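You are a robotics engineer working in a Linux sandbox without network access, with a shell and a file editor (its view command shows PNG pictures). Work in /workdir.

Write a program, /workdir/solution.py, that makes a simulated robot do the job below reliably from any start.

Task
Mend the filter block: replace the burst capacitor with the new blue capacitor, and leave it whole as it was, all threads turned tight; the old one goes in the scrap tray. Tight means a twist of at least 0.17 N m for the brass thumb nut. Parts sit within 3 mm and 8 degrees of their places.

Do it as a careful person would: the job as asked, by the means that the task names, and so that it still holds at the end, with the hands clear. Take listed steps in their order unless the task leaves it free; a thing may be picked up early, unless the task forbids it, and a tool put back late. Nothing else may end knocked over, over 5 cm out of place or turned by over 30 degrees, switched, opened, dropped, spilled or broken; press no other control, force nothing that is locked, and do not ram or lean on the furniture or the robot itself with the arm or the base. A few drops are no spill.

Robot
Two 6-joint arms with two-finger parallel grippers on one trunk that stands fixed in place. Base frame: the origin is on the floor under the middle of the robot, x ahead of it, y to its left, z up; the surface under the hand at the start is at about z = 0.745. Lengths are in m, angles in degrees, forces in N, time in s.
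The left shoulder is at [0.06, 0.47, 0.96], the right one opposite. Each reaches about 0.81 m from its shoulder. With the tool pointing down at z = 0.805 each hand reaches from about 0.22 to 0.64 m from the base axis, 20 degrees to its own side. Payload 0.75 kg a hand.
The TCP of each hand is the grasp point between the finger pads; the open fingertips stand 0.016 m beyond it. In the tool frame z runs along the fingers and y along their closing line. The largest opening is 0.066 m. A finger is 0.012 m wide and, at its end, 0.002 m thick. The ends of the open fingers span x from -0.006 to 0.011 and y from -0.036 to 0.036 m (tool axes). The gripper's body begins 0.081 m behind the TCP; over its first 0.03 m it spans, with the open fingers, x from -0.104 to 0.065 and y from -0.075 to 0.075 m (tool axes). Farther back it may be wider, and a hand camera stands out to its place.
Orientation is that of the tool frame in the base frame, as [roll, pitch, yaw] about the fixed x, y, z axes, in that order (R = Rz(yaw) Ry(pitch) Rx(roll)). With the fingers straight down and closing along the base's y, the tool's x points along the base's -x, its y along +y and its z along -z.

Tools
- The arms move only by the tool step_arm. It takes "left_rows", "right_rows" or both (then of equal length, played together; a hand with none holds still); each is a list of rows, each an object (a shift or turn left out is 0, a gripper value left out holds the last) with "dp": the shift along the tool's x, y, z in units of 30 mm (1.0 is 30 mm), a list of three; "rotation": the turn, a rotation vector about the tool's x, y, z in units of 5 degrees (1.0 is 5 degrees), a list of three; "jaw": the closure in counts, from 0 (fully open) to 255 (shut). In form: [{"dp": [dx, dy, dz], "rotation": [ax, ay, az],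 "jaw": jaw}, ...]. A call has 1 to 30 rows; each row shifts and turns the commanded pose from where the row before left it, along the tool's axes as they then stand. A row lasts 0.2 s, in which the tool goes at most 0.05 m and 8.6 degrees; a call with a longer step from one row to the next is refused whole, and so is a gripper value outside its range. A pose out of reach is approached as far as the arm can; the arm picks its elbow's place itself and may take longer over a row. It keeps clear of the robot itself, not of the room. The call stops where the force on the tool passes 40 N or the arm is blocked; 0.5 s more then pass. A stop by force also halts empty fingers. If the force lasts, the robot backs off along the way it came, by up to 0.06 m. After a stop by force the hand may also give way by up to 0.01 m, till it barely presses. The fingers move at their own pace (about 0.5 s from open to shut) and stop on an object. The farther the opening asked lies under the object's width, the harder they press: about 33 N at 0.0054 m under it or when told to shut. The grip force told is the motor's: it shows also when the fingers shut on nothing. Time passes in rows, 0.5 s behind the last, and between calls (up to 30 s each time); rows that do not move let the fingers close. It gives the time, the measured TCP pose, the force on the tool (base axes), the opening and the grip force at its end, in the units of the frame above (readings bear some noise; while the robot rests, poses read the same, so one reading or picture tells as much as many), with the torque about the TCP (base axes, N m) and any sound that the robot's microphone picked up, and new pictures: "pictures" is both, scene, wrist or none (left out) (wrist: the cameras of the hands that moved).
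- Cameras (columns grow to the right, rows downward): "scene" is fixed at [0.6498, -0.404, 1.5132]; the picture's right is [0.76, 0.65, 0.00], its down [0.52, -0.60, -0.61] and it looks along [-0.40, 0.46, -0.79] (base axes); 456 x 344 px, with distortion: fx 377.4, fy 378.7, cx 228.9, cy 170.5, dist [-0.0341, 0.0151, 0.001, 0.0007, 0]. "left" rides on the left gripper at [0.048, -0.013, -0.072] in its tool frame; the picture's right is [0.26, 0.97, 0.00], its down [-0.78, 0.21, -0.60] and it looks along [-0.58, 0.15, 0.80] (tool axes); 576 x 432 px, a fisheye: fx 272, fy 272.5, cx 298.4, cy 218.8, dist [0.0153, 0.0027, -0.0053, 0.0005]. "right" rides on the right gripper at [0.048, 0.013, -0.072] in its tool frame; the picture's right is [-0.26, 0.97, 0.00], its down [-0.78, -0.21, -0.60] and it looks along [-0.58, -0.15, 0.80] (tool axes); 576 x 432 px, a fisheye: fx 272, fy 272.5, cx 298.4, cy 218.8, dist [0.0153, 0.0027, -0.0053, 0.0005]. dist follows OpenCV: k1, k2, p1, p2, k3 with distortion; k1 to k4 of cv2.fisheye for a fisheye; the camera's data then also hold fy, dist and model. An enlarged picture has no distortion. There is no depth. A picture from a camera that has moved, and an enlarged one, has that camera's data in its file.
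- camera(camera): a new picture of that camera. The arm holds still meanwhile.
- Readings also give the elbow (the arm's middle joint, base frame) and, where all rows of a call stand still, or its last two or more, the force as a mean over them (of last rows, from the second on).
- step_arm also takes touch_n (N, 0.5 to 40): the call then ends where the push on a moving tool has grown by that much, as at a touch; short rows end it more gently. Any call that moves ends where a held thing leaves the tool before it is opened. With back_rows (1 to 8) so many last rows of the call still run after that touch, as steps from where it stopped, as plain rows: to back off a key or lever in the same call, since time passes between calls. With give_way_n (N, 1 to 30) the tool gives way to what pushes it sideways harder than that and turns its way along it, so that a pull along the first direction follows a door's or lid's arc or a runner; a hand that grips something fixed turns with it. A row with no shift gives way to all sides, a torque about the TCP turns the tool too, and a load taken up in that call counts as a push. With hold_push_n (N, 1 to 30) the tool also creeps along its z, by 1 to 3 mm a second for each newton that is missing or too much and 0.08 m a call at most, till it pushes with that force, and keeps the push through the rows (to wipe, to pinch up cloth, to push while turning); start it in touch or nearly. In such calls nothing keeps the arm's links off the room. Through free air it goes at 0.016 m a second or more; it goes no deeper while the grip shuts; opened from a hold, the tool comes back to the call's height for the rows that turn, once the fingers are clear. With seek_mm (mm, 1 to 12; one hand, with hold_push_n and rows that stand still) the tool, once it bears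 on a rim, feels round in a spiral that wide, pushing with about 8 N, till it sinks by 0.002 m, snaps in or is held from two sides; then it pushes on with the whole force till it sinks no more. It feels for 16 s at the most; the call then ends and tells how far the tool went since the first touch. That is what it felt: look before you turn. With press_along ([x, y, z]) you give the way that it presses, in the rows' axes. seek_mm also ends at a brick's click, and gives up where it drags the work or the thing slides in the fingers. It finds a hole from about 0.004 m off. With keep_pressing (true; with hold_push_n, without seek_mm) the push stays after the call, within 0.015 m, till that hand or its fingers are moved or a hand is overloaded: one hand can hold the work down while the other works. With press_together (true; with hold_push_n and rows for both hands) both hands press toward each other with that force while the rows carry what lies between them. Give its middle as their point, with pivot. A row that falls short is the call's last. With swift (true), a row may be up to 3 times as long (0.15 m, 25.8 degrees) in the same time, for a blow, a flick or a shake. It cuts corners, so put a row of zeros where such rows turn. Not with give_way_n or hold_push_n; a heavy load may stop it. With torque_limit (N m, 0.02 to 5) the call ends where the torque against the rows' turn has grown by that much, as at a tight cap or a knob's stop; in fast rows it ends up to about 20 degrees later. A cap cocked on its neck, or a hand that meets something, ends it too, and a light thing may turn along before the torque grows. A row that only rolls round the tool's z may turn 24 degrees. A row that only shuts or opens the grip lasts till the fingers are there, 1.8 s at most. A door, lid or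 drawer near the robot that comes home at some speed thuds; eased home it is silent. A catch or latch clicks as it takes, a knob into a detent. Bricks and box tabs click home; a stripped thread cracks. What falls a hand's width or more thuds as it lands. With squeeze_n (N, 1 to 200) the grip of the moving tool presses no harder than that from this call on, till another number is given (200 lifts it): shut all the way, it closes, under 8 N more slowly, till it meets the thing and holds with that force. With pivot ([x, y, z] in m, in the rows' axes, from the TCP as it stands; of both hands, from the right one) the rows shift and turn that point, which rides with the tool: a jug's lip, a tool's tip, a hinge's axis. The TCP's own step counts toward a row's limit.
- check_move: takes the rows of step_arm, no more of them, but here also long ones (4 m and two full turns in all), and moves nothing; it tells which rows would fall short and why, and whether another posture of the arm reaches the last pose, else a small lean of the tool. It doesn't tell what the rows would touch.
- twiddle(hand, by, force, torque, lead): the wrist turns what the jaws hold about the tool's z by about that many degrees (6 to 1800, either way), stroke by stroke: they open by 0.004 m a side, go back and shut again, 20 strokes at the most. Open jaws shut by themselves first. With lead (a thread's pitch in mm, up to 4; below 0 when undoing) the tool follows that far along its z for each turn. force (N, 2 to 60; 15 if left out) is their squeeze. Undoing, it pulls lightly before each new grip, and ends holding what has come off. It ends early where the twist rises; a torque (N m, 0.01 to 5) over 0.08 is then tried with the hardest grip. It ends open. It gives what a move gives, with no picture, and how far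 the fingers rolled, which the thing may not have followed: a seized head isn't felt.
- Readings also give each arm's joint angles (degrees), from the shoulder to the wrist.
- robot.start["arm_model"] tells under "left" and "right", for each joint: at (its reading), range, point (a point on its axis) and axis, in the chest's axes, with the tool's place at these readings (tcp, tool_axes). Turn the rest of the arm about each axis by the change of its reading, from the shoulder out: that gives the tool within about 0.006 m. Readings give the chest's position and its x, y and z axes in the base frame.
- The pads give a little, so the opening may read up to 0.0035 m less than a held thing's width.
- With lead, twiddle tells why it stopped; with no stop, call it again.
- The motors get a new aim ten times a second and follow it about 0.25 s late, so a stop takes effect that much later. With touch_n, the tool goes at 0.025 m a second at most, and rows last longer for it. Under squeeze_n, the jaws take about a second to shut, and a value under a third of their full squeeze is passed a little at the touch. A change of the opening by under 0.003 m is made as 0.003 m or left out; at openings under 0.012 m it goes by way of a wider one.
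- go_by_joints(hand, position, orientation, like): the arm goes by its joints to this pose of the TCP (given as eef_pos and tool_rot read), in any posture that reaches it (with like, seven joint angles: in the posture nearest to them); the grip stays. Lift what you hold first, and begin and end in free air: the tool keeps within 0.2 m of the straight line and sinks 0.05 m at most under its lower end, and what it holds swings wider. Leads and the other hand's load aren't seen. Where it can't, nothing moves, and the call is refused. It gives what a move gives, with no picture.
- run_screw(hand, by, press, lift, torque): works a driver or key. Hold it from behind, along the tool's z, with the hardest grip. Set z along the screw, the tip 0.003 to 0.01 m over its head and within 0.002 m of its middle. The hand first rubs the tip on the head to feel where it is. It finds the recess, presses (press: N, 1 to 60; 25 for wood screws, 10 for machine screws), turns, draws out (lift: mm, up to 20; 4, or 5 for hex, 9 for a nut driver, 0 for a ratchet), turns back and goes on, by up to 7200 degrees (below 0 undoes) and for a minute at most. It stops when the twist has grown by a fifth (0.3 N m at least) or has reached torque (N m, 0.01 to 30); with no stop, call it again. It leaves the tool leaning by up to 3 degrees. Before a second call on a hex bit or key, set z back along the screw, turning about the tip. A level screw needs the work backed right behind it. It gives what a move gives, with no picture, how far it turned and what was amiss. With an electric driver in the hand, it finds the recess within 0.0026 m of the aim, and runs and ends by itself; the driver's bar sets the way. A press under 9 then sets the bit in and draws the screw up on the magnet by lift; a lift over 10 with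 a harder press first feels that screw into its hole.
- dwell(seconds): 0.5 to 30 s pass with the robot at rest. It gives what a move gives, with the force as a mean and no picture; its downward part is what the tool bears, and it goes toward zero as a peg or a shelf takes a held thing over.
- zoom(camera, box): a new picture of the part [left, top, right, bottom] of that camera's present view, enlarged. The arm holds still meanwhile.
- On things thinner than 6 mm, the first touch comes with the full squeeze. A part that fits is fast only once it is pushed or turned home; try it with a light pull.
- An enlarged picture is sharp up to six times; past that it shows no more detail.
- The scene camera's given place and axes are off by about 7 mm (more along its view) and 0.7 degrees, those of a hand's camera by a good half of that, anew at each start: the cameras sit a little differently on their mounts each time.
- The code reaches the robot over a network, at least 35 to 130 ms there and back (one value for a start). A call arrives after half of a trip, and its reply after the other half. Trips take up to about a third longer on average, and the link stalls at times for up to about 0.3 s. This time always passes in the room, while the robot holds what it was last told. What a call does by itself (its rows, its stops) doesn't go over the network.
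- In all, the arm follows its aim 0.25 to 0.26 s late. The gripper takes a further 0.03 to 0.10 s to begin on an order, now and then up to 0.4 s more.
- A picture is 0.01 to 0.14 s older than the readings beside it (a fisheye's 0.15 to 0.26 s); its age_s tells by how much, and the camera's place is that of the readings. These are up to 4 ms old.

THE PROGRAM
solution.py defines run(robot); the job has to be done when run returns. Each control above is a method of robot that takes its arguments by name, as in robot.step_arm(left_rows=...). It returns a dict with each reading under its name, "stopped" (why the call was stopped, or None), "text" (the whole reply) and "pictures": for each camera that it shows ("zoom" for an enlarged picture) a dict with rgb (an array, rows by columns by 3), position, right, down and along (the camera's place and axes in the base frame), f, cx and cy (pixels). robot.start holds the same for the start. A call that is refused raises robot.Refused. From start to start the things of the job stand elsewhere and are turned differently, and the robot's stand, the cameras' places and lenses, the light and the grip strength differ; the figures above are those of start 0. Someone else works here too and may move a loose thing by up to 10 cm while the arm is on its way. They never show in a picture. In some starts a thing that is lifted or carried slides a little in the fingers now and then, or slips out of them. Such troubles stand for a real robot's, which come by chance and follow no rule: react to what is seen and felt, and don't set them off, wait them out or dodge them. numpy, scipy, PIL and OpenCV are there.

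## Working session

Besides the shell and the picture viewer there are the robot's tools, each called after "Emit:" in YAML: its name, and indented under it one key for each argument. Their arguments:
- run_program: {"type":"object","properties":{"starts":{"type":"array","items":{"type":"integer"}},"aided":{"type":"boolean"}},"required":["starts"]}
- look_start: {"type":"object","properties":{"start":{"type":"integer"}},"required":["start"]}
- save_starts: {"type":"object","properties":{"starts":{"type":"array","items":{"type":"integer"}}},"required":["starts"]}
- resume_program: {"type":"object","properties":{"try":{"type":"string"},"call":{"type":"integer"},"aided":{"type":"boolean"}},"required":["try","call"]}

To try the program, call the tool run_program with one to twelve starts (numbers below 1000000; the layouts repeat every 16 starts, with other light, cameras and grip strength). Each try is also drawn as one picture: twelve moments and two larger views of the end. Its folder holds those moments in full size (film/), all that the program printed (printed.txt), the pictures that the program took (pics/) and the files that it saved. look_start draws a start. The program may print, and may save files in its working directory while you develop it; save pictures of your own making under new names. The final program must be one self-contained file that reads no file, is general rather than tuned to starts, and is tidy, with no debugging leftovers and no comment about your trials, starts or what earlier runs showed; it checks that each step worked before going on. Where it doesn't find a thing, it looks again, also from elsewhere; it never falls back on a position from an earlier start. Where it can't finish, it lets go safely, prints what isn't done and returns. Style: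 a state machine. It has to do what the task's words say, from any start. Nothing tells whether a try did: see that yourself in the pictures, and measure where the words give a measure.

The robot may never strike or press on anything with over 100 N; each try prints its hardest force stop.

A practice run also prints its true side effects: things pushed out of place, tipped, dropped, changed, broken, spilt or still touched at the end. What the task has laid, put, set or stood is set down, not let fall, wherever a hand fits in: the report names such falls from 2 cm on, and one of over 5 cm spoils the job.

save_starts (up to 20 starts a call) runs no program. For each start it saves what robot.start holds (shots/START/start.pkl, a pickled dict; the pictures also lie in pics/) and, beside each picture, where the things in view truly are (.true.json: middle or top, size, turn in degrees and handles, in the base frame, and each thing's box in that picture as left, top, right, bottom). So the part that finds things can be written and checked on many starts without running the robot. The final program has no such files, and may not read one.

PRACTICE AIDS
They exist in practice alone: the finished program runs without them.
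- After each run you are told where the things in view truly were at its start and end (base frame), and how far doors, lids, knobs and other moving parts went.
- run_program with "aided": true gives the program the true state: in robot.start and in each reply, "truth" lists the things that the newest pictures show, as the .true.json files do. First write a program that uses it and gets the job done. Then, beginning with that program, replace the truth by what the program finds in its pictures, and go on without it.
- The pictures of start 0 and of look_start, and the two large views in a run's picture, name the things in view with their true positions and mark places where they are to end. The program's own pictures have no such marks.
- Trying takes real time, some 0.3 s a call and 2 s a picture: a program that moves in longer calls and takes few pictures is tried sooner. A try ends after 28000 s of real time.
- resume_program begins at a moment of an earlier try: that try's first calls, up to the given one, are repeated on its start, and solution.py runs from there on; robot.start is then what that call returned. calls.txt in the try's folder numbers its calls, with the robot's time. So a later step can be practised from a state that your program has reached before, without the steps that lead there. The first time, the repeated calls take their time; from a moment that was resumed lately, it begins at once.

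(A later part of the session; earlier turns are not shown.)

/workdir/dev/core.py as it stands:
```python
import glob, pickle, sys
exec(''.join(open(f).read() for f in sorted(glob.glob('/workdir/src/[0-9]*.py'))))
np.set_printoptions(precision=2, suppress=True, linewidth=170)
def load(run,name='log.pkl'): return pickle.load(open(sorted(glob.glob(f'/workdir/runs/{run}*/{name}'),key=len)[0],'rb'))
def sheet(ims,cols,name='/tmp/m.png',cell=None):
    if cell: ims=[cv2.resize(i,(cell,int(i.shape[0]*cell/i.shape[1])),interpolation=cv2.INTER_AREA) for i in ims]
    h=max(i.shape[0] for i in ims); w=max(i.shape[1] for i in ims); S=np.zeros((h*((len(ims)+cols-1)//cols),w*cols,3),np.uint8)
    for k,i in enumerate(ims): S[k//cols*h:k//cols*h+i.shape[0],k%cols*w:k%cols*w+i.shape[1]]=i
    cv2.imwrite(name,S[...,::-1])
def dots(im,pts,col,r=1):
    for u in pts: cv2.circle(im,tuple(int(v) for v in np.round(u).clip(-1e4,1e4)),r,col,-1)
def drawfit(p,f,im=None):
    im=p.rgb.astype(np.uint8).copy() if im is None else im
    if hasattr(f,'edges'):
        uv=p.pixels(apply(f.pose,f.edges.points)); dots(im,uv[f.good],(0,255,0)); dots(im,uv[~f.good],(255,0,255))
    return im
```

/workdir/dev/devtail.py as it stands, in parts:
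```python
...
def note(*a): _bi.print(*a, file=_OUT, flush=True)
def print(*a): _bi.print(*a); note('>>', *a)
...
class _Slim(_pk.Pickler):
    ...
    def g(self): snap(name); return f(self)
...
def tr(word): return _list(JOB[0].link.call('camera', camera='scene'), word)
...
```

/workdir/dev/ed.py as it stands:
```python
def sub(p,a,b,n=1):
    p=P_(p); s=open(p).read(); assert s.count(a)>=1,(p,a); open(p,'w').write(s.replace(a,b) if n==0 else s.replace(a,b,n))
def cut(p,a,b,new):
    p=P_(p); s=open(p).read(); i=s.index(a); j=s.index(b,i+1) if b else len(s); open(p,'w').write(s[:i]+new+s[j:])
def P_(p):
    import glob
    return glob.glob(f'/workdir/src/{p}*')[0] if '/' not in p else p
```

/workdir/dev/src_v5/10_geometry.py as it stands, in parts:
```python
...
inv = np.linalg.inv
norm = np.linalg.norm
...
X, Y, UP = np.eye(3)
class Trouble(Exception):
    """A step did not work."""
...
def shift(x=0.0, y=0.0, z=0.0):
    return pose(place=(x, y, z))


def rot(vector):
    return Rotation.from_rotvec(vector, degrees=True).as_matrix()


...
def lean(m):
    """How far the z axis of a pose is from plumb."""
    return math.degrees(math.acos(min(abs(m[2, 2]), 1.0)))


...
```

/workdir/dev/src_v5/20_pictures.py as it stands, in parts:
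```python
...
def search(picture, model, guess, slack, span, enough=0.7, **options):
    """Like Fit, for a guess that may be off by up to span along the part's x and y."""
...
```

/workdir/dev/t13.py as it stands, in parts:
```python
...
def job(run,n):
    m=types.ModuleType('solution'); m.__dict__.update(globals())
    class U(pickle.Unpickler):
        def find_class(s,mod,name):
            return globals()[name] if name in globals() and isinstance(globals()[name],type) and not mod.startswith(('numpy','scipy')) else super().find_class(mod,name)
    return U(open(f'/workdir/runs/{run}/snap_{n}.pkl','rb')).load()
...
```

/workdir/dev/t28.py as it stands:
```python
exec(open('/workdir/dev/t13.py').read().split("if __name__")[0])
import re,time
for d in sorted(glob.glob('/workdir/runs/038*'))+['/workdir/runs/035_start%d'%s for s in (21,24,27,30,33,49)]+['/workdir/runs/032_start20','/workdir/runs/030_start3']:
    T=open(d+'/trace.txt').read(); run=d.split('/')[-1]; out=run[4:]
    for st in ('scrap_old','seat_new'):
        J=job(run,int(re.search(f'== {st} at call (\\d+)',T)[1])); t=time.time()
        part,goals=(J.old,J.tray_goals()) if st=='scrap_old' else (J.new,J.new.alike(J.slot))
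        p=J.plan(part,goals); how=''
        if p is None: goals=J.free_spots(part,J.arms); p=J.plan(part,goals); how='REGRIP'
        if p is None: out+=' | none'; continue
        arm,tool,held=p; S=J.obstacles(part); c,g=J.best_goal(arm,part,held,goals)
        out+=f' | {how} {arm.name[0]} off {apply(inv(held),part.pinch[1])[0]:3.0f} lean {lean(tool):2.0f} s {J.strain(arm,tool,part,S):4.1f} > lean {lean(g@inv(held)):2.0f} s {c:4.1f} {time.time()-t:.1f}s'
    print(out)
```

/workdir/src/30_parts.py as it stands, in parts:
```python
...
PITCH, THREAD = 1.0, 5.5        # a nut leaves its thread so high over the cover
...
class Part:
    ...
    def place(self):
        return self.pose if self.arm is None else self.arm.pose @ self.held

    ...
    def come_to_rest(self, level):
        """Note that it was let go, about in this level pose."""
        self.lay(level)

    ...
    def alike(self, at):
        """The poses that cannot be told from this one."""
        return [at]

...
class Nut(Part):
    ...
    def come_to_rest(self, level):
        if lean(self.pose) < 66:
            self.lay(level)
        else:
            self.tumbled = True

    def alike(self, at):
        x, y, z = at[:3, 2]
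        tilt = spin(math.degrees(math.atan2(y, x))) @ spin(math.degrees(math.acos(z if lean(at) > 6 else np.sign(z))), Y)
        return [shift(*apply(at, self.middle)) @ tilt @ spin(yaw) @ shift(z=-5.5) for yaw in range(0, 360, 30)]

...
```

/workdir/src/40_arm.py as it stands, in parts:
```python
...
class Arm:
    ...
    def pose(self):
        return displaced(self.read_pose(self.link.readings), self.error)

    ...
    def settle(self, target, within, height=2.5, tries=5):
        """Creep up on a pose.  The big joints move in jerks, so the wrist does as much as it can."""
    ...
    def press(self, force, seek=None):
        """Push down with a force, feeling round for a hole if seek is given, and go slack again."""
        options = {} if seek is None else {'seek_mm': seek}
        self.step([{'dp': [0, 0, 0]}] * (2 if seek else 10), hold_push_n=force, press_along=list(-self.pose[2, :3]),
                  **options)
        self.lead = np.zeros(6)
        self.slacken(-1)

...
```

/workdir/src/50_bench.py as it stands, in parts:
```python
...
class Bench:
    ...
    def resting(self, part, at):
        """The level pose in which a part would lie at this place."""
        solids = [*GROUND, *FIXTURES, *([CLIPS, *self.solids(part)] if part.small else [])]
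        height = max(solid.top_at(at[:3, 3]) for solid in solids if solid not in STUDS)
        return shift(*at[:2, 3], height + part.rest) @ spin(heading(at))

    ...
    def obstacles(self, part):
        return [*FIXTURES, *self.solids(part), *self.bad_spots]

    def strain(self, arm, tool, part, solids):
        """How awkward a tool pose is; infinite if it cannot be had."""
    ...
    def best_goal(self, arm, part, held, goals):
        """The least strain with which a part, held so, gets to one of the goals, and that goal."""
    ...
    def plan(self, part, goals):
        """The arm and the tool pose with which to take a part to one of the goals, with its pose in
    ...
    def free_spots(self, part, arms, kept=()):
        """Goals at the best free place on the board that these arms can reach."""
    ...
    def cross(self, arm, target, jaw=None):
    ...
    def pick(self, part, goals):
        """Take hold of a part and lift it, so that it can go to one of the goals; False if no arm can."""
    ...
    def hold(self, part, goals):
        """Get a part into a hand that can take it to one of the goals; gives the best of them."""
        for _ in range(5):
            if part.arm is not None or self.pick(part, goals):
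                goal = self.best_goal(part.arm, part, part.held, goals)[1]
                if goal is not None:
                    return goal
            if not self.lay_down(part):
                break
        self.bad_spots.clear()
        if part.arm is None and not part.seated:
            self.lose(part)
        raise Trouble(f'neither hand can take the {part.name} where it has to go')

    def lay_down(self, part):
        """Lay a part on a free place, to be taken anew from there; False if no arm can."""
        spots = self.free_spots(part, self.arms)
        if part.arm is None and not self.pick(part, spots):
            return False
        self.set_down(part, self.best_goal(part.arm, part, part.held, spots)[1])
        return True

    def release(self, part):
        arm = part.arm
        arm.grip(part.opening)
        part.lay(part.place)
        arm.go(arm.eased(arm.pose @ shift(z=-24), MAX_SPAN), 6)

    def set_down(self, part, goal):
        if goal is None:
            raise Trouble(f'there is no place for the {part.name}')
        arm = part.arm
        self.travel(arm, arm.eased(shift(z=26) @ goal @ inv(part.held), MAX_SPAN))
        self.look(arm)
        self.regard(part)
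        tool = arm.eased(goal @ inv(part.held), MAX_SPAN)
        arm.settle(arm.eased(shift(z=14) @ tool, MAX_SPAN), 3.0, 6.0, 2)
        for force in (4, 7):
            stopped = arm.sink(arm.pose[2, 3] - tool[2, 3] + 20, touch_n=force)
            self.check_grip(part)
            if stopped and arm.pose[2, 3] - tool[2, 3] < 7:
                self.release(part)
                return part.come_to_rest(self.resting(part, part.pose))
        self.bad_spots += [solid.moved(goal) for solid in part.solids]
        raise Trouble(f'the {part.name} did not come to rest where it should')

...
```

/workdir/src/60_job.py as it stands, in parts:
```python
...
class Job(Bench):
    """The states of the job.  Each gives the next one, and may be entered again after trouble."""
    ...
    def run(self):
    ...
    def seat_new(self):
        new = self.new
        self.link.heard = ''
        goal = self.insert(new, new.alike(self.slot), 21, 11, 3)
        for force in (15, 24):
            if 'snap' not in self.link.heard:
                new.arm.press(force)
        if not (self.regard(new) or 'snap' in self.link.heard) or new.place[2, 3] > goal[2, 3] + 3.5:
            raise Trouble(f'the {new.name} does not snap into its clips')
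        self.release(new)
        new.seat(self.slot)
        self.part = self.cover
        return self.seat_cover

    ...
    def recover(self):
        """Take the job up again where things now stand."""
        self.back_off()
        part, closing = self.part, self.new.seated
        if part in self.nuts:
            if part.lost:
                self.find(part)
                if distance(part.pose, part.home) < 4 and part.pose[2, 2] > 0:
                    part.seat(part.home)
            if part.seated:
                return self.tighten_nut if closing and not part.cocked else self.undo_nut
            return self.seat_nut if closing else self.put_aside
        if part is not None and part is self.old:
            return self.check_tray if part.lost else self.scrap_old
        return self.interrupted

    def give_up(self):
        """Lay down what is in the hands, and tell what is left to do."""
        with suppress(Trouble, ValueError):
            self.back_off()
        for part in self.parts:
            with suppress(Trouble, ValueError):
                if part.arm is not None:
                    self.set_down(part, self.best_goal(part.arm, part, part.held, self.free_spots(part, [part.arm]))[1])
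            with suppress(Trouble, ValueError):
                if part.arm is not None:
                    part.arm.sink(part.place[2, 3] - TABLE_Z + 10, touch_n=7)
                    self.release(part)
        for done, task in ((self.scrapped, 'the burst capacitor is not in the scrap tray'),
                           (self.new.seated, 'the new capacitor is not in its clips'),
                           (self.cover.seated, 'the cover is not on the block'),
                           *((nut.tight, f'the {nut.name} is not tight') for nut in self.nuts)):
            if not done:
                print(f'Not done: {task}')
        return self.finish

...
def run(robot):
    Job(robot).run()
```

```bash
cd /workdir && python3 - <<'E'
exec(open('/workdir/dev/ed.py').read())
sub('50',"            if not self.lay_down(part):","            if not self.lay_down(part, self.arms):")
cut('50',"    def lay_down(self","    def release",'''    def lay_down(self, part, arms):
        """Lay a part on a free place that these arms can reach; False if that cannot be done."""
        spots = self.free_spots(part, arms)
        if part.arm is None and not self.pick(part, spots):
            return False
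        goal = self.best_goal(part.arm, part, part.held, spots)[1]
        if goal is not None:
            self.set_down(part, goal)
        return goal is not None

''')
sub('50',"""        if goal is None:
            raise Trouble(f'there is no place for the {part.name}')
""","")
sub('60',"self.set_down(part, self.best_goal(part.arm, part, part.held, self.free_spots(part, [part.arm]))[1])","self.lay_down(part, [part.arm])")
sub('60',"""        part, closing = self.part, self.new.seated
""","""        part, closing = self.part, self.new.seated
        if self.interrupted in (self.seat_new, self.seat_cover, self.seat_nut) and part.arm is not None:
            self.lay_down(part, [part.arm])     # a fresh grip may serve better
""")
sub('60',"""            if 'snap' not in self.link.heard:
                new.arm.press(force)
""","""            if 'snap' not in self.link.heard:
                high = new.place[2, 3] - goal[2, 3]
                if high > 5:
                    new.arm.settle(shift(z=high) @ goal @ inv(new.held), 1.2, tries=3)
                new.arm.press(force)
""")
E
python3 dev/t28.py; cat > dev/t45.py <<'E'
exec(open('/workdir/dev/t13.py').read().split("if __name__")[0])
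import re,time
# flip plans
for d in sorted(glob.glob('/workdir/runs/041*'))[1:]+sorted(glob.glob('/workdir/runs/038*'))[1:]:
    T=open(d+'/trace.txt').read(); run=d.split('/')[-1]
    for m in re.findall('== seat_nut at call (\\d+)',T)[:2]:
        J=job(run,int(m)); nut=J.part; t=time.time(); out=f'{run[4:]} {nut.name[0]}'
        nut.lost=False; nut.pose=J.resting(nut,nut.pose)@nut.OVER
        for k in range(4):
            goals=nut.alike(nut.home@shift(z=THREAD)); p=J.plan(nut,goals)
            if p is not None: out+=' | OK'; break
            goals=J.free_spots(nut,J.arms); p=J.plan(nut,goals)
            if p is None: out+=' | none'; break
            arm,tool,held=p; S=J.obstacles(nut); c,g=J.best_goal(arm,nut,held,goals)
            out+=f' | {arm.name[0]} lean {lean(tool):2.0f} s {J.strain(arm,tool,nut,S):4.1f} > {g[:2,3].round()} tilt {math.degrees(math.acos(g[2,2])):.0f} lean {lean(g@inv(held)):2.0f} s {c:4.1f}'
            nut.pose=g; nut.come_to_rest(J.resting(nut,g))
            if nut.tumbled: nut.pose=g@shift(z=5.5)@pose(g[:3,:3].T@rot(-13*np.cross(UP,g[:3,2])/norm(np.cross(UP,g[:3,2])))@g[:3,:3])@shift(z=-5.5)
        print(out,f'{time.time()-t:.1f}s')
E
python3 dev/t45.py
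```

```text
start18 |  r off   0 lean  8 s  2.6 > lean  0 s  0.2 1.2s | REGRIP l off -14 lean  0 s  0.8 > lean  4 s  2.9 5.3s
start22 |  r off   0 lean 14 s  4.8 > lean  2 s  0.5 1.0s |  l off   0 lean  0 s  0.4 > lean  0 s  0.7 0.6s
start23 |  r off   0 lean  0 s  0.6 > lean  1 s  0.3 1.1s |  l off   0 lean 12 s 23.2 > lean  0 s  1.2 0.8s
start26 |  l off   0 lean  0 s  0.4 > lean 20 s  6.0 1.1s |  l off   0 lean  0 s  0.6 > lean  0 s  0.4 0.6s
start57 |  l off   0 lean  0 s  0.4 > lean 10 s  4.2 0.9s |  l off   0 lean  0 s  0.4 > lean  0 s  0.4 0.7s
start58 |  l off   0 lean  0 s  0.4 > lean 20 s  6.0 1.0s |  l off   0 lean  0 s  0.5 > lean  0 s  0.4 0.6s
start59 |  r off  -0 lean 20 s  6.2 > lean  1 s  0.4 1.4s |  l off   0 lean  0 s  0.4 > lean  0 s  0.5 0.7s
start60 |  r off   0 lean  0 s  0.6 > lean  0 s  0.1 1.1s |  l off   0 lean  0 s  0.5 > lean  0 s  2.0 0.6s
start61 |  r off   0 lean 10 s  3.8 > lean  4 s  1.0 1.0s |  l off   0 lean  0 s  0.5 > lean  0 s  0.5 1.1s
start62 |  r off   0 lean 14 s  4.8 > lean  2 s  0.6 1.1s |  l off   0 lean  0 s  1.2 > lean  0 s  0.5 0.7s
start63 |  r off   0 lean  0 s  0.6 > lean  0 s  0.2 1.3s |  l off   0 lean  0 s  0.2 > lean  0 s  0.6 0.6s
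start65 |  l off   0 lean  0 s  0.4 > lean 30 s 10.3 1.1s |  l off   0 lean  0 s  0.5 > lean  0 s  0.4 0.7s
start21 |  l off   0 lean  0 s  0.5 > lean 20 s  5.1 1.0s |  l off   0 lean  1 s  0.3 > lean  0 s  1.3 0.5s
start24 |  r off   0 lean  4 s  2.2 > lean  0 s  0.1 1.3s |  l off   0 lean  0 s  1.1 > lean  0 s  0.5 0.9s
start27 |  r off  -0 lean 20 s  6.5 > lean  2 s  0.6 1.3s |  l off   0 lean  0 s  0.4 > lean  0 s  0.5 0.7s
start30 |  r off   0 lean 14 s  4.8 > lean  3 s  0.7 1.1s |  l off   0 lean  0 s  1.2 > lean  0 s  0.5 0.7s
start33 |  l off   0 lean  0 s  0.4 > lean 30 s  9.8 1.1s |  l off   0 lean  1 s  0.7 > lean  0 s  0.4 0.7s
start49 |  l off   0 lean  0 s  0.4 > lean 30 s  9.8 1.1s |  l off   0 lean  0 s  0.6 > lean  0 s  0.4 0.7s
start20 |  r off   0 lean  4 s  1.5 > lean  0 s  0.1 0.8s |  l off   0 lean  6 s  1.5 > lean 10 s  4.0 0.6s
start3 |  l off   0 lean  6 s  2.7 > lean 36 s 10.8 1.2s |  l off   0 lean  0 s  0.6 > lean  0 s  0.5 0.7s
start83 l | l lean 38 s 19.8 > [-82. -70.] tilt 103 lean 39 s 10.8 | r lean  0 s  0.6 > [-82. -70.] tilt 55 lean 35 s  9.7 | OK 7.6s
start83 r | l lean 38 s 19.9 > [-82. -60.] tilt 103 lean 39 s 10.8 | r lean  0 s  0.6 > [-81. -62.] tilt 55 lean 35 s  9.5 | OK 7.2s
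start84 l | l lean 38 s 20.0 > [-82.  20.] tilt 103 lean 39 s 10.8 | l lean  0 s  0.6 > [-81.  22.] tilt 55 lean 35 s  9.5 | OK 6.5s
start84 r | r lean 38 s 19.7 > [-82.   5.] tilt 103 lean 39 s 10.8 | l lean  0 s  0.6 > [-81.   7.] tilt 55 lean 35 s  9.5 | OK 6.9s
start85 l | l lean 38 s 19.7 > [ -82. -147.] tilt 103 lean 39 s 10.8 | r lean 20 s  5.7 > [ -79. -154.] tilt 55 lean 15 s  3.8 | OK 6.3s
start85 r | l lean 38 s 19.7 > [ -82. -147.] tilt 103 lean 39 s 10.8 | r lean 20 s  5.7 > [ -79. -154.] tilt 55 lean 15 s  3.8 | OK 6.3s
start86 l | l lean 38 s 19.7 > [-82.  25.] tilt 103 lean 39 s 10.9 | l lean  0 s  0.6 > [-82.  25.] tilt 55 lean 35 s  9.8 | OK 6.7s
start86 l | l lean 38 s 19.7 > [-82.  25.] tilt 103 lean 39 s 10.9 | l lean  0 s  0.6 > [-82.  25.] tilt 55 lean 35 s  9.8 | OK 6.4s
start87 l | l lean 38 s 19.7 > [-82.  33.] tilt 103 lean 39 s 10.8 | l lean  0 s  0.3 > [-81.  32.] tilt 55 lean 35 s  9.7 | OK 6.7s
start87 r | r lean 38 s 19.8 > [-82. -20.] tilt 103 lean 39 s 10.9 | l lean  0 s  0.7 > [-81. -18.] tilt 55 lean 35 s  9.6 | OK 6.1s
start88 l | l lean 38 s 19.8 > [-82.  28.] tilt 103 lean 39 s 10.9 | l lean  0 s  0.3 > [-82.  25.] tilt 55 lean 35 s  9.9 | OK 6.3s
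start88 r | l lean 38 s 20.0 > [-82. -17.] tilt 103 lean 39 s 10.8 | l lean  0 s  0.3 > [-81. -13.] tilt 55 lean 35 s  9.7 | OK 6.2s
start89 l | l lean 38 s 19.8 > [ -82. -170.] tilt 103 lean 39 s 10.8 | r lean  0 s  0.6 > [ -81. -172.] tilt 55 lean 35 s  9.5 | OK 6.2s
start89 r | r lean 38 s 20.4 > [ -82. -170.] tilt 103 lean 39 s 10.8 | r lean  0 s  0.6 > [ -81. -172.] tilt 55 lean 35 s  9.5 | OK 6.5s
start90 l | l lean 38 s 19.4 > [ -82. -137.] tilt 103 lean 39 s 10.7 | r lean 20 s  5.7 > [ -79. -144.] tilt 55 lean 15 s  3.8 | OK 5.9s
start90 r | l lean 38 s 19.8 > [ -82. -137.] tilt 103 lean 39 s 10.7 | r lean 20 s  5.7 > [ -79. -144.] tilt 55 lean 15 s  3.8 | OK 5.1s
start91 l | l lean 38 s 19.7 > [-82. -65.] tilt 103 lean 39 s 10.9 | r lean  0 s  0.6 > [-81. -67.] tilt 55 lean 35 s  9.6 | OK 5.3s
start91 r | l lean 38 s 19.8 > [-82. -30.] tilt 103 lean 39 s 10.9 | r lean  0 s  0.6 > [-81. -32.] tilt 55 lean 35 s  9.6 | OK 5.2s
start92 l | r lean 38 s 20.0 > [-82.  22.] tilt 103 lean 39 s 10.8 | r lean  0 s  0.3 > [-81.  23.] tilt 55 lean 35 s  9.7 | OK 5.4s
start92 r | r lean 38 s 19.8 > [-82. -18.] tilt 103 lean 39 s 10.9 | r lean  0 s  0.3 > [-82. -15.] tilt 55 lean 35 s  9.9 | OK 6.5s
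start93 l | l lean 38 s 19.9 > [-82. -15.] tilt 103 lean 39 s 10.8 | r lean  0 s  0.6 > [-81. -17.] tilt 55 lean 35 s  9.5 | OK 7.2s
start93 r | r lean 38 s 20.0 > [-82. -20.] tilt 103 lean 39 s 10.8 | l lean  0 s  0.6 > [-81. -18.] tilt 55 lean 35 s  9.5 | OK 7.3s
start22 l | l lean 38 s 19.7 > [-82.  25.] tilt 103 lean 39 s 10.8 | l lean  0 s  0.5 > [-82.  25.] tilt 55 lean 35 s  9.8 | OK 7.4s
start22 r | r lean 38 s 20.0 > [-82. -20.] tilt 103 lean 39 s 10.8 | l lean  0 s  0.6 > [-81. -18.] tilt 55 lean 35 s  9.5 | OK 6.9s
start23 l | l lean 38 s 19.7 > [-82.  33.] tilt 103 lean 39 s 10.8 | l lean  0 s  0.3 > [-81.  32.] tilt 55 lean 35 s  9.7 | OK 6.9s
start23 r | r lean 38 s 19.8 > [-82. -23.] tilt 103 lean 39 s 10.9 | r lean  0 s  0.3 > [-82. -20.] tilt 55 lean 35 s  9.9 | OK 6.8s
start26 l | l lean 38 s 19.6 > [ -82. -142.] tilt 103 lean 39 s 10.6 | r lean 20 s  5.7 > [ -79. -149.] tilt 55 lean 15 s  3.8 | OK 6.9s
start26 r | l lean 38 s 19.8 > [ -82. -142.] tilt 103 lean 39 s 10.6 | r lean 20 s  5.7 > [ -79. -149.] tilt 55 lean 15 s  3.8 | OK 6.4s
start57 l | l lean 38 s 19.8 > [ -82. -170.] tilt 103 lean 39 s 10.8 | r lean  0 s  0.6 > [ -81. -172.] tilt 55 lean 35 s  9.5 | OK 6.6s
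start57 r | r lean 38 s 20.4 > [ -82. -173.] tilt 103 lean 39 s 10.7 | r lean  0 s  0.3 > [ -81. -177.] tilt 55 lean 35 s  9.5 | OK 6.6s
start58 l | l lean 38 s 19.6 > [ -82. -145.] tilt 103 lean 39 s 10.8 | r lean 20 s  5.5 > [ -79. -149.] tilt 55 lean 15 s  3.8 | OK 7.5s
start58 r | l lean 38 s 19.8 > [ -82. -145.] tilt 103 lean 39 s 10.8 | r lean 20 s  5.5 > [ -79. -149.] tilt 55 lean 15 s  3.8 | OK 6.7s
start59 l | l lean 38 s 19.8 > [-82. -60.] tilt 103 lean 39 s 10.9 | r lean  0 s  0.6 > [-81. -62.] tilt 55 lean 35 s  9.6 | OK 6.3s
start59 r | l lean 38 s 19.8 > [-82. -30.] tilt 103 lean 39 s 10.9 | r lean  0 s  0.6 > [-81. -32.] tilt 55 lean 35 s  9.5 | OK 6.3s
start60 l | r lean 38 s 20.0 > [-82.  22.] tilt 103 lean 39 s 10.8 | r lean  0 s  0.3 > [-81.  23.] tilt 55 lean 35 s  9.6 | OK 6.4s
start60 r | r lean 38 s 19.8 > [-82. -20.] tilt 103 lean 39 s 10.9 | l lean  0 s  0.6 > [-81. -13.] tilt 55 lean 35 s  9.6 | OK 6.1s
start61 l | l lean 38 s 20.0 > [-82. -15.] tilt 103 lean 39 s 10.8 | l lean  0 s  0.6 > [-81. -13.] tilt 55 lean 35 s  9.5 | OK 6.0s
start61 r | r lean 38 s 20.1 > [-82. -20.] tilt 103 lean 39 s 10.8 | l lean  0 s  0.6 > [-81. -18.] tilt 55 lean 35 s  9.5 | OK 6.2s
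start62 l | l lean 38 s 19.8 > [-82. -60.] tilt 103 lean 39 s 10.8 | l lean  0 s  0.6 > [-82. -60.] tilt 55 lean 35 s  9.7 | OK 6.2s
start62 r | l lean 38 s 20.0 > [-82. -20.] tilt 103 lean 39 s 10.8 | r lean  0 s  0.6 > [-81. -22.] tilt 55 lean 35 s  9.5 | OK 6.4s
start63 l | l lean 38 s 19.7 > [-82.  20.] tilt 103 lean 39 s 11.0 | r lean  0 s  0.7 > [-81.  18.] tilt 55 lean 35 s  9.6 | OK 7.4s
start63 r | r lean 38 s 19.9 > [-82. -23.] tilt 103 lean 39 s 10.8 | r lean  0 s  0.4 > [-81. -22.] tilt 55 lean 35 s  9.7 | OK 7.0s
start65 l | l lean 38 s 19.8 > [ -82. -147.] tilt 103 lean 39 s 10.5 | r lean 20 s  5.7 > [ -79. -154.] tilt 55 lean 15 s  3.9 | OK 7.1s
start65 r | l lean 38 s 19.9 > [ -82. -147.] tilt 103 lean 39 s 10.5 | r lean 20 s  5.7 > [ -79. -154.] tilt 55 lean 15 s  3.9 | OK 6.6s
```

```bash
cd /workdir && cat dev/mk.sh && cat > dev/fliptest.py <<'E'
import os as _os, re as _re
_START = int(_re.search(r'start(\d+)', _os.getcwd())[1]) if 'start' in _os.getcwd() else 0
_gr, _pa = Job.get_ready, Job.put_aside
def get_ready(self):
    s = _gr(self); self.part = self.nuts[_START % 2]; return s
def put_aside(self):
    nut = self.part; _pa(self); self.part = nut; nut.pose = nut.pose @ nut.OVER; self.new.seated = True
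    return self.seat_nut
def tighten_nut(self):
    note('>> threaded at', tr('nut')); return self.finish
Job.get_ready, Job.put_aside, Job.tighten_nut = get_ready, put_aside, tighten_nut
E
dev/mk.sh < dev/fliptest.py
```

```text
#!/bin/bash
cat /workdir/src/[0-9]*.py /workdir/dev/devtail.py - > /workdir/solution.py
```

Emit:
run_program:
  starts: [16,17,19,20,21,25,27,31]
  aided: true

```text
start 16: the program ran to its end; ended at 398 s after 233 calls; force stops 0; side effects: none; picture: runs/042_start16/film.png
truly, at the start (base frame, m): grey filter cover middle [0.375, 0.03, 0.8], turned -90.0 degrees; blue capacitor middle [0.472, 0.245, 0.768], turned 171.0 degrees; brass thumb nut middle [0.375, 0.094, 0.823], turned -90.0 degrees; brass thumb nut middle [0.375, -0.034, 0.823], turned -90.0 degrees; scrap tray top [0.398, -0.195, 0.761], turned -90.0 degrees; scrap tray middle [0.398, -0.195, 0.769], turned -90.0 degrees; filter block middle [0.403, 0.03, 0.793], turned -90.0 degrees; filter board middle [0.388, 0.03, 0.761], turned -90.0 degrees; speaker plug middle [0.528, -0.17, 0.752], turned -177.0 degrees; dummy load middle [0.608, -0.09, 0.781], turned -90.0 degrees; speaker lead middle [0.574, -0.315, 0.748]
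truly, at the end (base frame, m): grey filter cover middle [0.375, 0.03, 0.8], turned -90.0 degrees; blue capacitor middle [0.472, 0.245, 0.768], turned 171.0 degrees; brass thumb nut middle [0.375, 0.094, 0.829], turned 143.0 degrees; brass thumb nut middle [0.375, -0.034, 0.823], turned -90.0 degrees; scrap tray top [0.398, -0.195, 0.761], turned -90.0 degrees; scrap tray middle [0.398, -0.195, 0.769], turned -90.0 degrees; spare power valve middle [0.58, 0.42, 0.817], turned -90.0 degrees; spare rectifier valve middle [0.58, 0.36, 0.815], turned -90.0 degrees; glass fuse middle [0.537, 0.26, 0.779], turned -90.0 degrees; blackened fuse middle [0.537, 0.215, 0.779], turned -90.0 degrees; valve rack middle [0.565, 0.3, 0.756], turned -90.0 degrees; speaker lead middle [0.574, -0.315, 0.748]; spare preamp valve middle [0.585, 0.245, 0.798], turned -90.0 degrees; speaker plug middle [0.528, -0.17, 0.752], turned -177.0 degrees; glass beaker middle [0.63, 0.505, 0.8], turned -90.0 degrees; filter block middle [0.403, 0.03, 0.793], turned -90.0 degrees
truly, parts that move: test button slides from 0 (shut) to 2 (open) mm: -0 at the start, -0 to -0 on the way, -0 at the end; valve type knob turns from -50 (shut) to 100 (open) degrees: -0 at the start, -0 to -0 on the way, -0 at the end; bench outlet switch turns from -12 (shut) to 12 (open) degrees: -12 at the start, -12 to -12 on the way, -12 at the end
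seat_nut: the left nut is upside down

start 17: the program ran to its end; ended at 437 s after 255 calls; force stops 0; side effects: none; picture: runs/042_start17/film.png
truly, at the start (base frame, m): grey filter cover middle [0.475, 0.13, 0.8], turned -90.0 degrees; blue capacitor middle [0.514, 0.366, 0.768], turned -54.0 degrees; brass thumb nut middle [0.475, 0.194, 0.823], turned -90.0 degrees; brass thumb nut middle [0.475, 0.066, 0.823], turned -90.0 degrees; scrap tray top [0.498, -0.095, 0.761], turned -90.0 degrees; scrap tray middle [0.498, -0.095, 0.769], turned -90.0 degrees; filter block middle [0.503, 0.13, 0.793], turned -90.0 degrees; filter board middle [0.488, 0.13, 0.761], turned -90.0 degrees; speaker plug middle [0.628, -0.07, 0.752], turned -177.0 degrees; dummy load middle [0.708, 0.01, 0.781], turned -90.0 degrees; speaker lead middle [0.674, -0.215, 0.748]
truly, at the end (base frame, m): grey filter cover middle [0.474, 0.13, 0.8], turned -90.0 degrees; blue capacitor middle [0.514, 0.366, 0.768], turned -54.0 degrees; brass thumb nut middle [0.475, 0.194, 0.823], turned -90.0 degrees; brass thumb nut middle [0.474, 0.066, 0.829], turned -173.0 degrees; scrap tray top [0.498, -0.095, 0.761], turned -90.0 degrees; filter block middle [0.502, 0.13, 0.793], turned -90.0 degrees; filter board middle [0.488, 0.13, 0.761], turned -90.0 degrees; glass fuse middle [0.637, 0.36, 0.779], turned -90.0 degrees; blackened fuse middle [0.637, 0.315, 0.779], turned -90.0 degrees; scrap tray middle [0.498, -0.095, 0.769], turned -90.0 degrees; spare rectifier valve middle [0.68, 0.46, 0.815], turned -90.0 degrees; valve rack middle [0.665, 0.4, 0.756], turned -90.0 degrees; spare preamp valve middle [0.685, 0.345, 0.798], turned -90.0 degrees
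truly, parts that move: test button slides from 0 (shut) to 2 (open) mm: -0 at the start, -0 to -0 on the way, -0 at the end; valve type knob turns from -50 (shut) to 100 (open) degrees: -0 at the start, -0 to -0 on the way, -0 at the end; bench outlet switch turns from -12 (shut) to 12 (open) degrees: -12 at the start, -12 to -12 on the way, -12 at the end
seat_nut: the right nut is upside down

start 19: the program ran to its end; ended at 421 s after 264 calls; force stops 0; side effects: none; picture: runs/042_start19/film.png
truly, at the start (base frame, m): grey filter cover middle [0.425, 0.08, 0.8], turned -90.0 degrees; blue capacitor middle [0.344, 0.152, 0.768], turned -86.0 degrees; brass thumb nut middle [0.425, 0.144, 0.823], turned -90.0 degrees; brass thumb nut middle [0.425, 0.016, 0.823], turned -90.0 degrees; scrap tray top [0.448, -0.145, 0.761], turned -90.0 degrees; filter block middle [0.453, 0.08, 0.793], turned -90.0 degrees; scrap tray middle [0.448, -0.145, 0.769], turned -90.0 degrees; filter board middle [0.438, 0.08, 0.761], turned -90.0 degrees; spare preamp valve middle [0.635, 0.295, 0.798], turned -90.0 degrees; speaker plug middle [0.578, -0.12, 0.752], turned -177.0 degrees; spare rectifier valve middle [0.63, 0.41, 0.815], turned -90.0 degrees
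truly, at the end (base frame, m): grey filter cover middle [0.424, 0.081, 0.8], turned -91.0 degrees; blue capacitor middle [0.344, 0.153, 0.768], turned -86.0 degrees; brass thumb nut middle [0.425, 0.145, 0.823], turned -90.0 degrees; brass thumb nut middle [0.424, 0.017, 0.829], turned -5.0 degrees; scrap tray top [0.447, -0.144, 0.761], turned -90.0 degrees; scrap tray middle [0.447, -0.144, 0.769], turned -90.0 degrees; valve rack middle [0.615, 0.35, 0.756], turned -90.0 degrees; filter block middle [0.452, 0.081, 0.793], turned -90.0 degrees; filter board middle [0.438, 0.081, 0.761], turned -90.0 degrees; speaker lead middle [0.624, -0.265, 0.748]; rectifier retainer middle [0.673, -0.588, 0.857], turned to -0.0 degrees (shut 0.0, open 14.0); speaker plug middle [0.578, -0.12, 0.752], turned -177.0 degrees
truly, parts that move: test button slides from 0 (shut) to 2 (open) mm: -0 at the start, -0 to -0 on the way, -0 at the end; valve type knob turns from -50 (shut) to 100 (open) degrees: -0 at the start, -0 to -0 on the way, -0 at the end; bench outlet switch turns from -12 (shut) to 12 (open) degrees: -12 at the start, -12 to -12 on the way, -12 at the end; rectifier retainer turns from 0 (shut) to 14 (open) degrees: -0 at the start, -0 to -0 on the way, -0 at the end
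seat_nut: the right nut is upside down
seat_nut: the right nut did not come to rest where it should

start 20: the program ran to its end; ended at 367 s after 234 calls; force stops 0; side effects: none; picture: runs/042_start20/film.png
truly, at the start (base frame, m): grey filter cover middle [0.425, -0.02, 0.8], turned -90.0 degrees; blue capacitor middle [0.411, 0.217, 0.768], turned 60.0 degrees; brass thumb nut middle [0.425, 0.044, 0.823], turned -90.0 degrees; brass thumb nut middle [0.425, -0.084, 0.823], turned -90.0 degrees; scrap tray top [0.448, -0.245, 0.761], turned -90.0 degrees; filter block middle [0.453, -0.02, 0.793], turned -90.0 degrees; filter board middle [0.438, -0.02, 0.761], turned -90.0 degrees; scrap tray middle [0.448, -0.245, 0.769], turned -90.0 degrees; spare preamp valve middle [0.635, 0.195, 0.798], turned -90.0 degrees; speaker plug middle [0.578, -0.22, 0.752], turned -177.0 degrees; valve rack middle [0.615, 0.25, 0.756], turned -90.0 degrees; spare rectifier valve middle [0.63, 0.31, 0.815], turned -90.0 degrees; dummy load middle [0.658, -0.14, 0.781], turned -90.0 degrees; spare power valve middle [0.63, 0.37, 0.817], turned -90.0 degrees
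truly, at the end (base frame, m): grey filter cover middle [0.425, -0.02, 0.8], turned -90.0 degrees; blue capacitor middle [0.411, 0.216, 0.768], turned 60.0 degrees; brass thumb nut middle [0.425, 0.044, 0.829], turned -38.0 degrees; brass thumb nut middle [0.425, -0.084, 0.823], turned -90.0 degrees; scrap tray top [0.448, -0.245, 0.761], turned -90.0 degrees; scrap tray middle [0.448, -0.245, 0.769], turned -90.0 degrees; spare power valve middle [0.63, 0.37, 0.817], turned -90.0 degrees; spare rectifier valve middle [0.63, 0.31, 0.815], turned -90.0 degrees; speaker plug middle [0.578, -0.22, 0.752], turned -177.0 degrees; glass fuse middle [0.587, 0.21, 0.779], turned -90.0 degrees; speaker lead middle [0.624, -0.365, 0.748]; valve rack middle [0.615, 0.25, 0.756], turned -90.0 degrees; blackened fuse middle [0.587, 0.165, 0.779], turned -90.0 degrees; filter block middle [0.453, -0.02, 0.793], turned -90.0 degrees; spare preamp valve middle [0.635, 0.195, 0.798], turned -90.0 degrees; glass beaker middle [0.68, 0.455, 0.8], turned -90.0 degrees
truly, parts that move: test button slides from 0 (shut) to 2 (open) mm: -0 at the start, -0 to -0 on the way, -0 at the end; valve type knob turns from -50 (shut) to 100 (open) degrees: -0 at the start, -0 to -0 on the way, -0 at the end; bench outlet switch turns from -12 (shut) to 12 (open) degrees: -12 at the start, -12 to -12 on the way, -12 at the end
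seat_nut: the left nut is upside down

start 21: the program ran to its end; ended at 328 s after 179 calls; force stops 0; side effects: none; picture: runs/042_start21/film.png
truly, at the start (base frame, m): grey filter cover middle [0.375, 0.13, 0.8], turned -90.0 degrees; blue capacitor middle [0.339, 0.267, 0.768], turned 44.0 degrees; brass thumb nut middle [0.375, 0.194, 0.823], turned -90.0 degrees; brass thumb nut middle [0.375, 0.066, 0.823], turned -90.0 degrees; scrap tray top [0.398, -0.095, 0.761], turned -90.0 degrees; scrap tray middle [0.398, -0.095, 0.769], turned -90.0 degrees; filter block middle [0.403, 0.13, 0.793], turned -90.0 degrees; filter board middle [0.388, 0.13, 0.761], turned -90.0 degrees; speaker plug middle [0.528, -0.07, 0.752], turned -177.0 degrees; dummy load middle [0.608, 0.01, 0.781], turned -90.0 degrees; speaker lead middle [0.574, -0.215, 0.748]; spare preamp valve middle [0.585, 0.345, 0.798], turned -90.0 degrees; spare rectifier valve middle [0.58, 0.46, 0.815], turned -90.0 degrees; valve rack middle [0.565, 0.4, 0.756], turned -90.0 degrees; spare power valve middle [0.58, 0.52, 0.817], turned -90.0 degrees; amplifier plug middle [0.705, 0.122, 0.793], turned -90.0 degrees
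truly, at the end (base frame, m): grey filter cover middle [0.375, 0.13, 0.8], turned -90.0 degrees; blue capacitor middle [0.339, 0.267, 0.768], turned 44.0 degrees; brass thumb nut middle [0.375, 0.194, 0.823], turned -90.0 degrees; brass thumb nut middle [0.296, -0.028, 0.762], turned -53.0 degrees; scrap tray top [0.398, -0.095, 0.761], turned -90.0 degrees; filter block middle [0.403, 0.13, 0.793], turned -90.0 degrees; filter board middle [0.388, 0.13, 0.761], turned -90.0 degrees; valve rack middle [0.565, 0.4, 0.756], turned -90.0 degrees; scrap tray middle [0.398, -0.095, 0.769], turned -90.0 degrees; rectifier retainer middle [0.623, -0.537, 0.857], turned to -0.0 degrees (shut 0.0, open 14.0); rectifier valve middle [0.637, -0.547, 0.833], turned -91.0 degrees; speaker lead middle [0.574, -0.215, 0.748]; power valve middle [0.636, -0.613, 0.831], turned -91.0 degrees; amplifier power switch middle [0.589, -0.707, 0.886], turned to -18.0 degrees (shut -18.0, open 18.0)
truly, parts that move: test button slides from 0 (shut) to 2 (open) mm: -0 at the start, -0 to -0 on the way, -0 at the end; valve type knob turns from -50 (shut) to 100 (open) degrees: -0 at the start, -0 to -0 on the way, -0 at the end; bench outlet switch turns from -12 (shut) to 12 (open) degrees: -12 at the start, -12 to -12 on the way, -12 at the end; amplifier power switch turns from -18 (shut) to 18 (open) degrees: -18 at the start, -18 to -18 on the way, -18 at the end; rectifier retainer turns from 0 (shut) to 14 (open) degrees: -0 at the start, -0 to -0 on the way, -0 at the end
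seat_nut: the fingers met something beside the right nut
seat_nut: the fingers met something beside the right nut
seat_nut: the fingers met something beside the right nut
seat_nut: neither hand can take the right nut where it has to go
seat_nut: neither hand can take the right nut where it has to go
seat_nut: neither hand can take the right nut where it has to go
Not done: the burst capacitor is not in the scrap tray
Not done: the right nut is not tight

start 25: the program ran to its end; ended at 395 s after 246 calls; force stops 0; side effects: none; picture: runs/042_start25/film.png
truly, at the start (base frame, m): grey filter cover middle [0.425, 0.18, 0.8], turned -90.0 degrees; blue capacitor middle [0.344, 0.121, 0.768], turned -176.0 degrees; brass thumb nut middle [0.425, 0.244, 0.823], turned -90.0 degrees; brass thumb nut middle [0.425, 0.116, 0.823], turned -90.0 degrees; scrap tray top [0.448, -0.045, 0.761], turned -90.0 degrees; filter block middle [0.453, 0.18, 0.793], turned -90.0 degrees; scrap tray middle [0.448, -0.045, 0.769], turned -90.0 degrees; blackened fuse middle [0.587, 0.365, 0.779], turned -90.0 degrees; glass fuse middle [0.587, 0.41, 0.779], turned -90.0 degrees; filter board middle [0.438, 0.18, 0.761], turned -90.0 degrees; spare preamp valve middle [0.635, 0.395, 0.798], turned -90.0 degrees; spare rectifier valve middle [0.63, 0.51, 0.815], turned -90.0 degrees; valve rack middle [0.615, 0.45, 0.756], turned -90.0 degrees; spare power valve middle [0.63, 0.57, 0.817], turned -90.0 degrees; speaker plug middle [0.578, -0.02, 0.752], turned -177.0 degrees; test button middle [0.767, 0.355, 0.822], slid to -0.0 (shut 0.0, open 0.002)
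truly, at the end (base frame, m): grey filter cover middle [0.425, 0.18, 0.8], turned -90.0 degrees; blue capacitor middle [0.344, 0.121, 0.768], turned -176.0 degrees; brass thumb nut middle [0.425, 0.244, 0.823], turned -90.0 degrees; brass thumb nut middle [0.424, 0.116, 0.829], turned -93.0 degrees; scrap tray top [0.448, -0.045, 0.761], turned -90.0 degrees; filter block middle [0.453, 0.18, 0.793], turned -90.0 degrees; filter board middle [0.438, 0.18, 0.761], turned -90.0 degrees; blackened fuse middle [0.587, 0.365, 0.779], turned -90.0 degrees; glass fuse middle [0.587, 0.41, 0.779], turned -90.0 degrees; spare preamp valve middle [0.635, 0.395, 0.798], turned -90.0 degrees; spare rectifier valve middle [0.63, 0.51, 0.815], turned -90.0 degrees; valve rack middle [0.615, 0.45, 0.756], turned -90.0 degrees; rectifier retainer middle [0.673, -0.488, 0.857], turned to -0.0 degrees (shut 0.0, open 14.0); scrap tray middle [0.448, -0.045, 0.769], turned -90.0 degrees; left power valve retainer middle [0.672, -0.554, 0.857], turned to -0.0 degrees (shut 0.0, open 14.0); rectifier valve middle [0.687, -0.497, 0.833], turned -91.0 degrees
truly, parts that move: test button slides from 0 (shut) to 2 (open) mm: -0 at the start, -0 to -0 on the way, -0 at the end; valve type knob turns from -50 (shut) to 100 (open) degrees: -0 at the start, -0 to -0 on the way, -0 at the end; bench outlet switch turns from -12 (shut) to 12 (open) degrees: -12 at the start, -12 to -12 on the way, -12 at the end; amplifier power switch turns from -18 (shut) to 18 (open) degrees: -18 at the start, -18 to -18 on the way, -18 at the end; rectifier retainer turns from 0 (shut) to 14 (open) degrees: -0 at the start, -0 to -0 on the way, -0 at the end; left power valve retainer turns from 0 (shut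) to 14 (open) degrees: -0 at the start, -0 to -0 on the way, -0 at the end
seat_nut: the right nut is upside down

start 27: the program ran to its end; ended at 269 s after 159 calls; force stops 0; side effects: none; picture: runs/042_start27/film.png
truly, at the start (base frame, m): grey filter cover middle [0.375, 0.08, 0.8], turned -90.0 degrees; blue capacitor middle [0.294, 0.128, 0.768], turned 177.0 degrees; brass thumb nut middle [0.375, 0.144, 0.823], turned -90.0 degrees; brass thumb nut middle [0.375, 0.016, 0.823], turned -90.0 degrees; scrap tray top [0.398, -0.145, 0.761], turned -90.0 degrees; scrap tray middle [0.398, -0.145, 0.769], turned -90.0 degrees; filter block middle [0.403, 0.08, 0.793], turned -90.0 degrees; filter board middle [0.388, 0.08, 0.761], turned -90.0 degrees; speaker plug middle [0.528, -0.12, 0.752], turned -177.0 degrees; spare preamp valve middle [0.585, 0.295, 0.798], turned -90.0 degrees; dummy load middle [0.608, -0.04, 0.781], turned -90.0 degrees; speaker lead middle [0.574, -0.265, 0.748]; spare rectifier valve middle [0.58, 0.41, 0.815], turned -90.0 degrees; valve rack middle [0.565, 0.35, 0.756], turned -90.0 degrees; test button middle [0.717, 0.255, 0.822], slid to -0.0 (shut 0.0, open 0.002); amplifier cord middle [0.661, -0.278, 0.768]
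truly, at the end (base frame, m): grey filter cover middle [0.375, 0.08, 0.8], turned -90.0 degrees; blue capacitor middle [0.294, 0.128, 0.768], turned 177.0 degrees; brass thumb nut middle [0.375, 0.144, 0.823], turned -90.0 degrees; brass thumb nut middle [0.374, 0.016, 0.829], turned -89.0 degrees; scrap tray top [0.398, -0.145, 0.761], turned -90.0 degrees; scrap tray middle [0.398, -0.145, 0.769], turned -90.0 degrees; valve rack middle [0.565, 0.35, 0.756], turned -90.0 degrees; speaker lead middle [0.574, -0.265, 0.748]; filter block middle [0.403, 0.08, 0.793], turned -90.0 degrees; filter board middle [0.388, 0.08, 0.761], turned -90.0 degrees; rectifier retainer middle [0.623, -0.587, 0.857], turned to -0.0 degrees (shut 0.0, open 14.0); speaker plug middle [0.528, -0.12, 0.752], turned -177.0 degrees; rectifier valve middle [0.637, -0.597, 0.833], turned -91.0 degrees; amplifier cord middle [0.661, -0.278, 0.768]
truly, parts that move: test button slides from 0 (shut) to 2 (open) mm: -0 at the start, -0 to -0 on the way, -0 at the end; bench outlet switch turns from -12 (shut) to 12 (open) degrees: -12 at the start, -12 to -12 on the way, -12 at the end; valve type knob turns from -50 (shut) to 100 (open) degrees: -0 at the start, -0 to -0 on the way, -0 at the end; rectifier retainer turns from 0 (shut) to 14 (open) degrees: -0 at the start, -0 to -0 on the way, -0 at the end
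seat_nut: the fingers met something beside the right nut
seat_nut: neither hand can take the right nut where it has to go

start 31: the program ran to its end; ended at 300 s after 155 calls; force stops 0; side effects: none; picture: runs/042_start31/film.png
truly, at the start (base frame, m): grey filter cover middle [0.325, 0.03, 0.8], turned -90.0 degrees; blue capacitor middle [0.399, 0.248, 0.768], turned -138.0 degrees; brass thumb nut middle [0.325, 0.094, 0.823], turned -90.0 degrees; brass thumb nut middle [0.325, -0.034, 0.823], turned -90.0 degrees; scrap tray top [0.348, -0.195, 0.761], turned -90.0 degrees; filter block middle [0.353, 0.03, 0.793], turned -90.0 degrees; scrap tray middle [0.348, -0.195, 0.769], turned -90.0 degrees; filter board middle [0.338, 0.03, 0.761], turned -90.0 degrees; speaker plug middle [0.478, -0.17, 0.752], turned -177.0 degrees; dummy load middle [0.557, -0.09, 0.781], turned -90.0 degrees; spare preamp valve middle [0.535, 0.245, 0.798], turned -90.0 degrees; spare rectifier valve middle [0.53, 0.36, 0.815], turned -90.0 degrees; valve rack middle [0.515, 0.3, 0.756], turned -90.0 degrees; amplifier plug middle [0.655, 0.022, 0.793], turned -90.0 degrees; speaker lead middle [0.524, -0.315, 0.748]; test button middle [0.667, 0.205, 0.822], slid to -0.0 (shut 0.0, open 0.002)
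truly, at the end (base frame, m): grey filter cover middle [0.324, 0.03, 0.8], turned -90.0 degrees; blue capacitor middle [0.399, 0.248, 0.768], turned -138.0 degrees; brass thumb nut middle [0.325, 0.094, 0.823], turned -90.0 degrees; brass thumb nut middle [0.246, 0.01, 0.762], turned 143.0 degrees; scrap tray top [0.348, -0.195, 0.761], turned -90.0 degrees; scrap tray middle [0.348, -0.195, 0.769], turned -90.0 degrees; speaker lead middle [0.524, -0.315, 0.748]; valve rack middle [0.515, 0.3, 0.756], turned -90.0 degrees; blackened fuse middle [0.487, 0.215, 0.779], turned -90.0 degrees; speaker plug middle [0.478, -0.17, 0.752], turned -177.0 degrees; amplifier cord middle [0.611, -0.328, 0.768]; filter block middle [0.352, 0.03, 0.793], turned -90.0 degrees; insulated screwdriver middle [0.678, -0.485, 0.755], turned 103.0 degrees; filter board middle [0.338, 0.03, 0.761], turned -90.0 degrees; fuse cap middle [0.544, -0.75, 0.896], turned -91.0 degrees; dummy load middle [0.557, -0.09, 0.781], turned -90.0 degrees
truly, parts that move: test button slides from 0 (shut) to 2 (open) mm: -0 at the start, -0 to -0 on the way, -0 at the end; valve type knob turns from -50 (shut) to 100 (open) degrees: -0 at the start, -0 to -0 on the way, -0 at the end; valve tester switch turns from -12 (shut) to 12 (open) degrees: -12 at the start, -12 to -12 on the way, -12 at the end; bench outlet switch turns from -12 (shut) to 12 (open) degrees: -12 at the start, -12 to -12 on the way, -12 at the end
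seat_nut: neither hand can take the right nut where it has to go
seat_nut: the fingers met something beside the right nut
seat_nut: the fingers met something beside the right nut
seat_nut: the fingers met something beside the right nut
seat_nut: the fingers met something beside the right nut
seat_nut: the fingers met something beside the right nut
Not done: the burst capacitor is not in the scrap tray
Not done: the right nut is not tight
```

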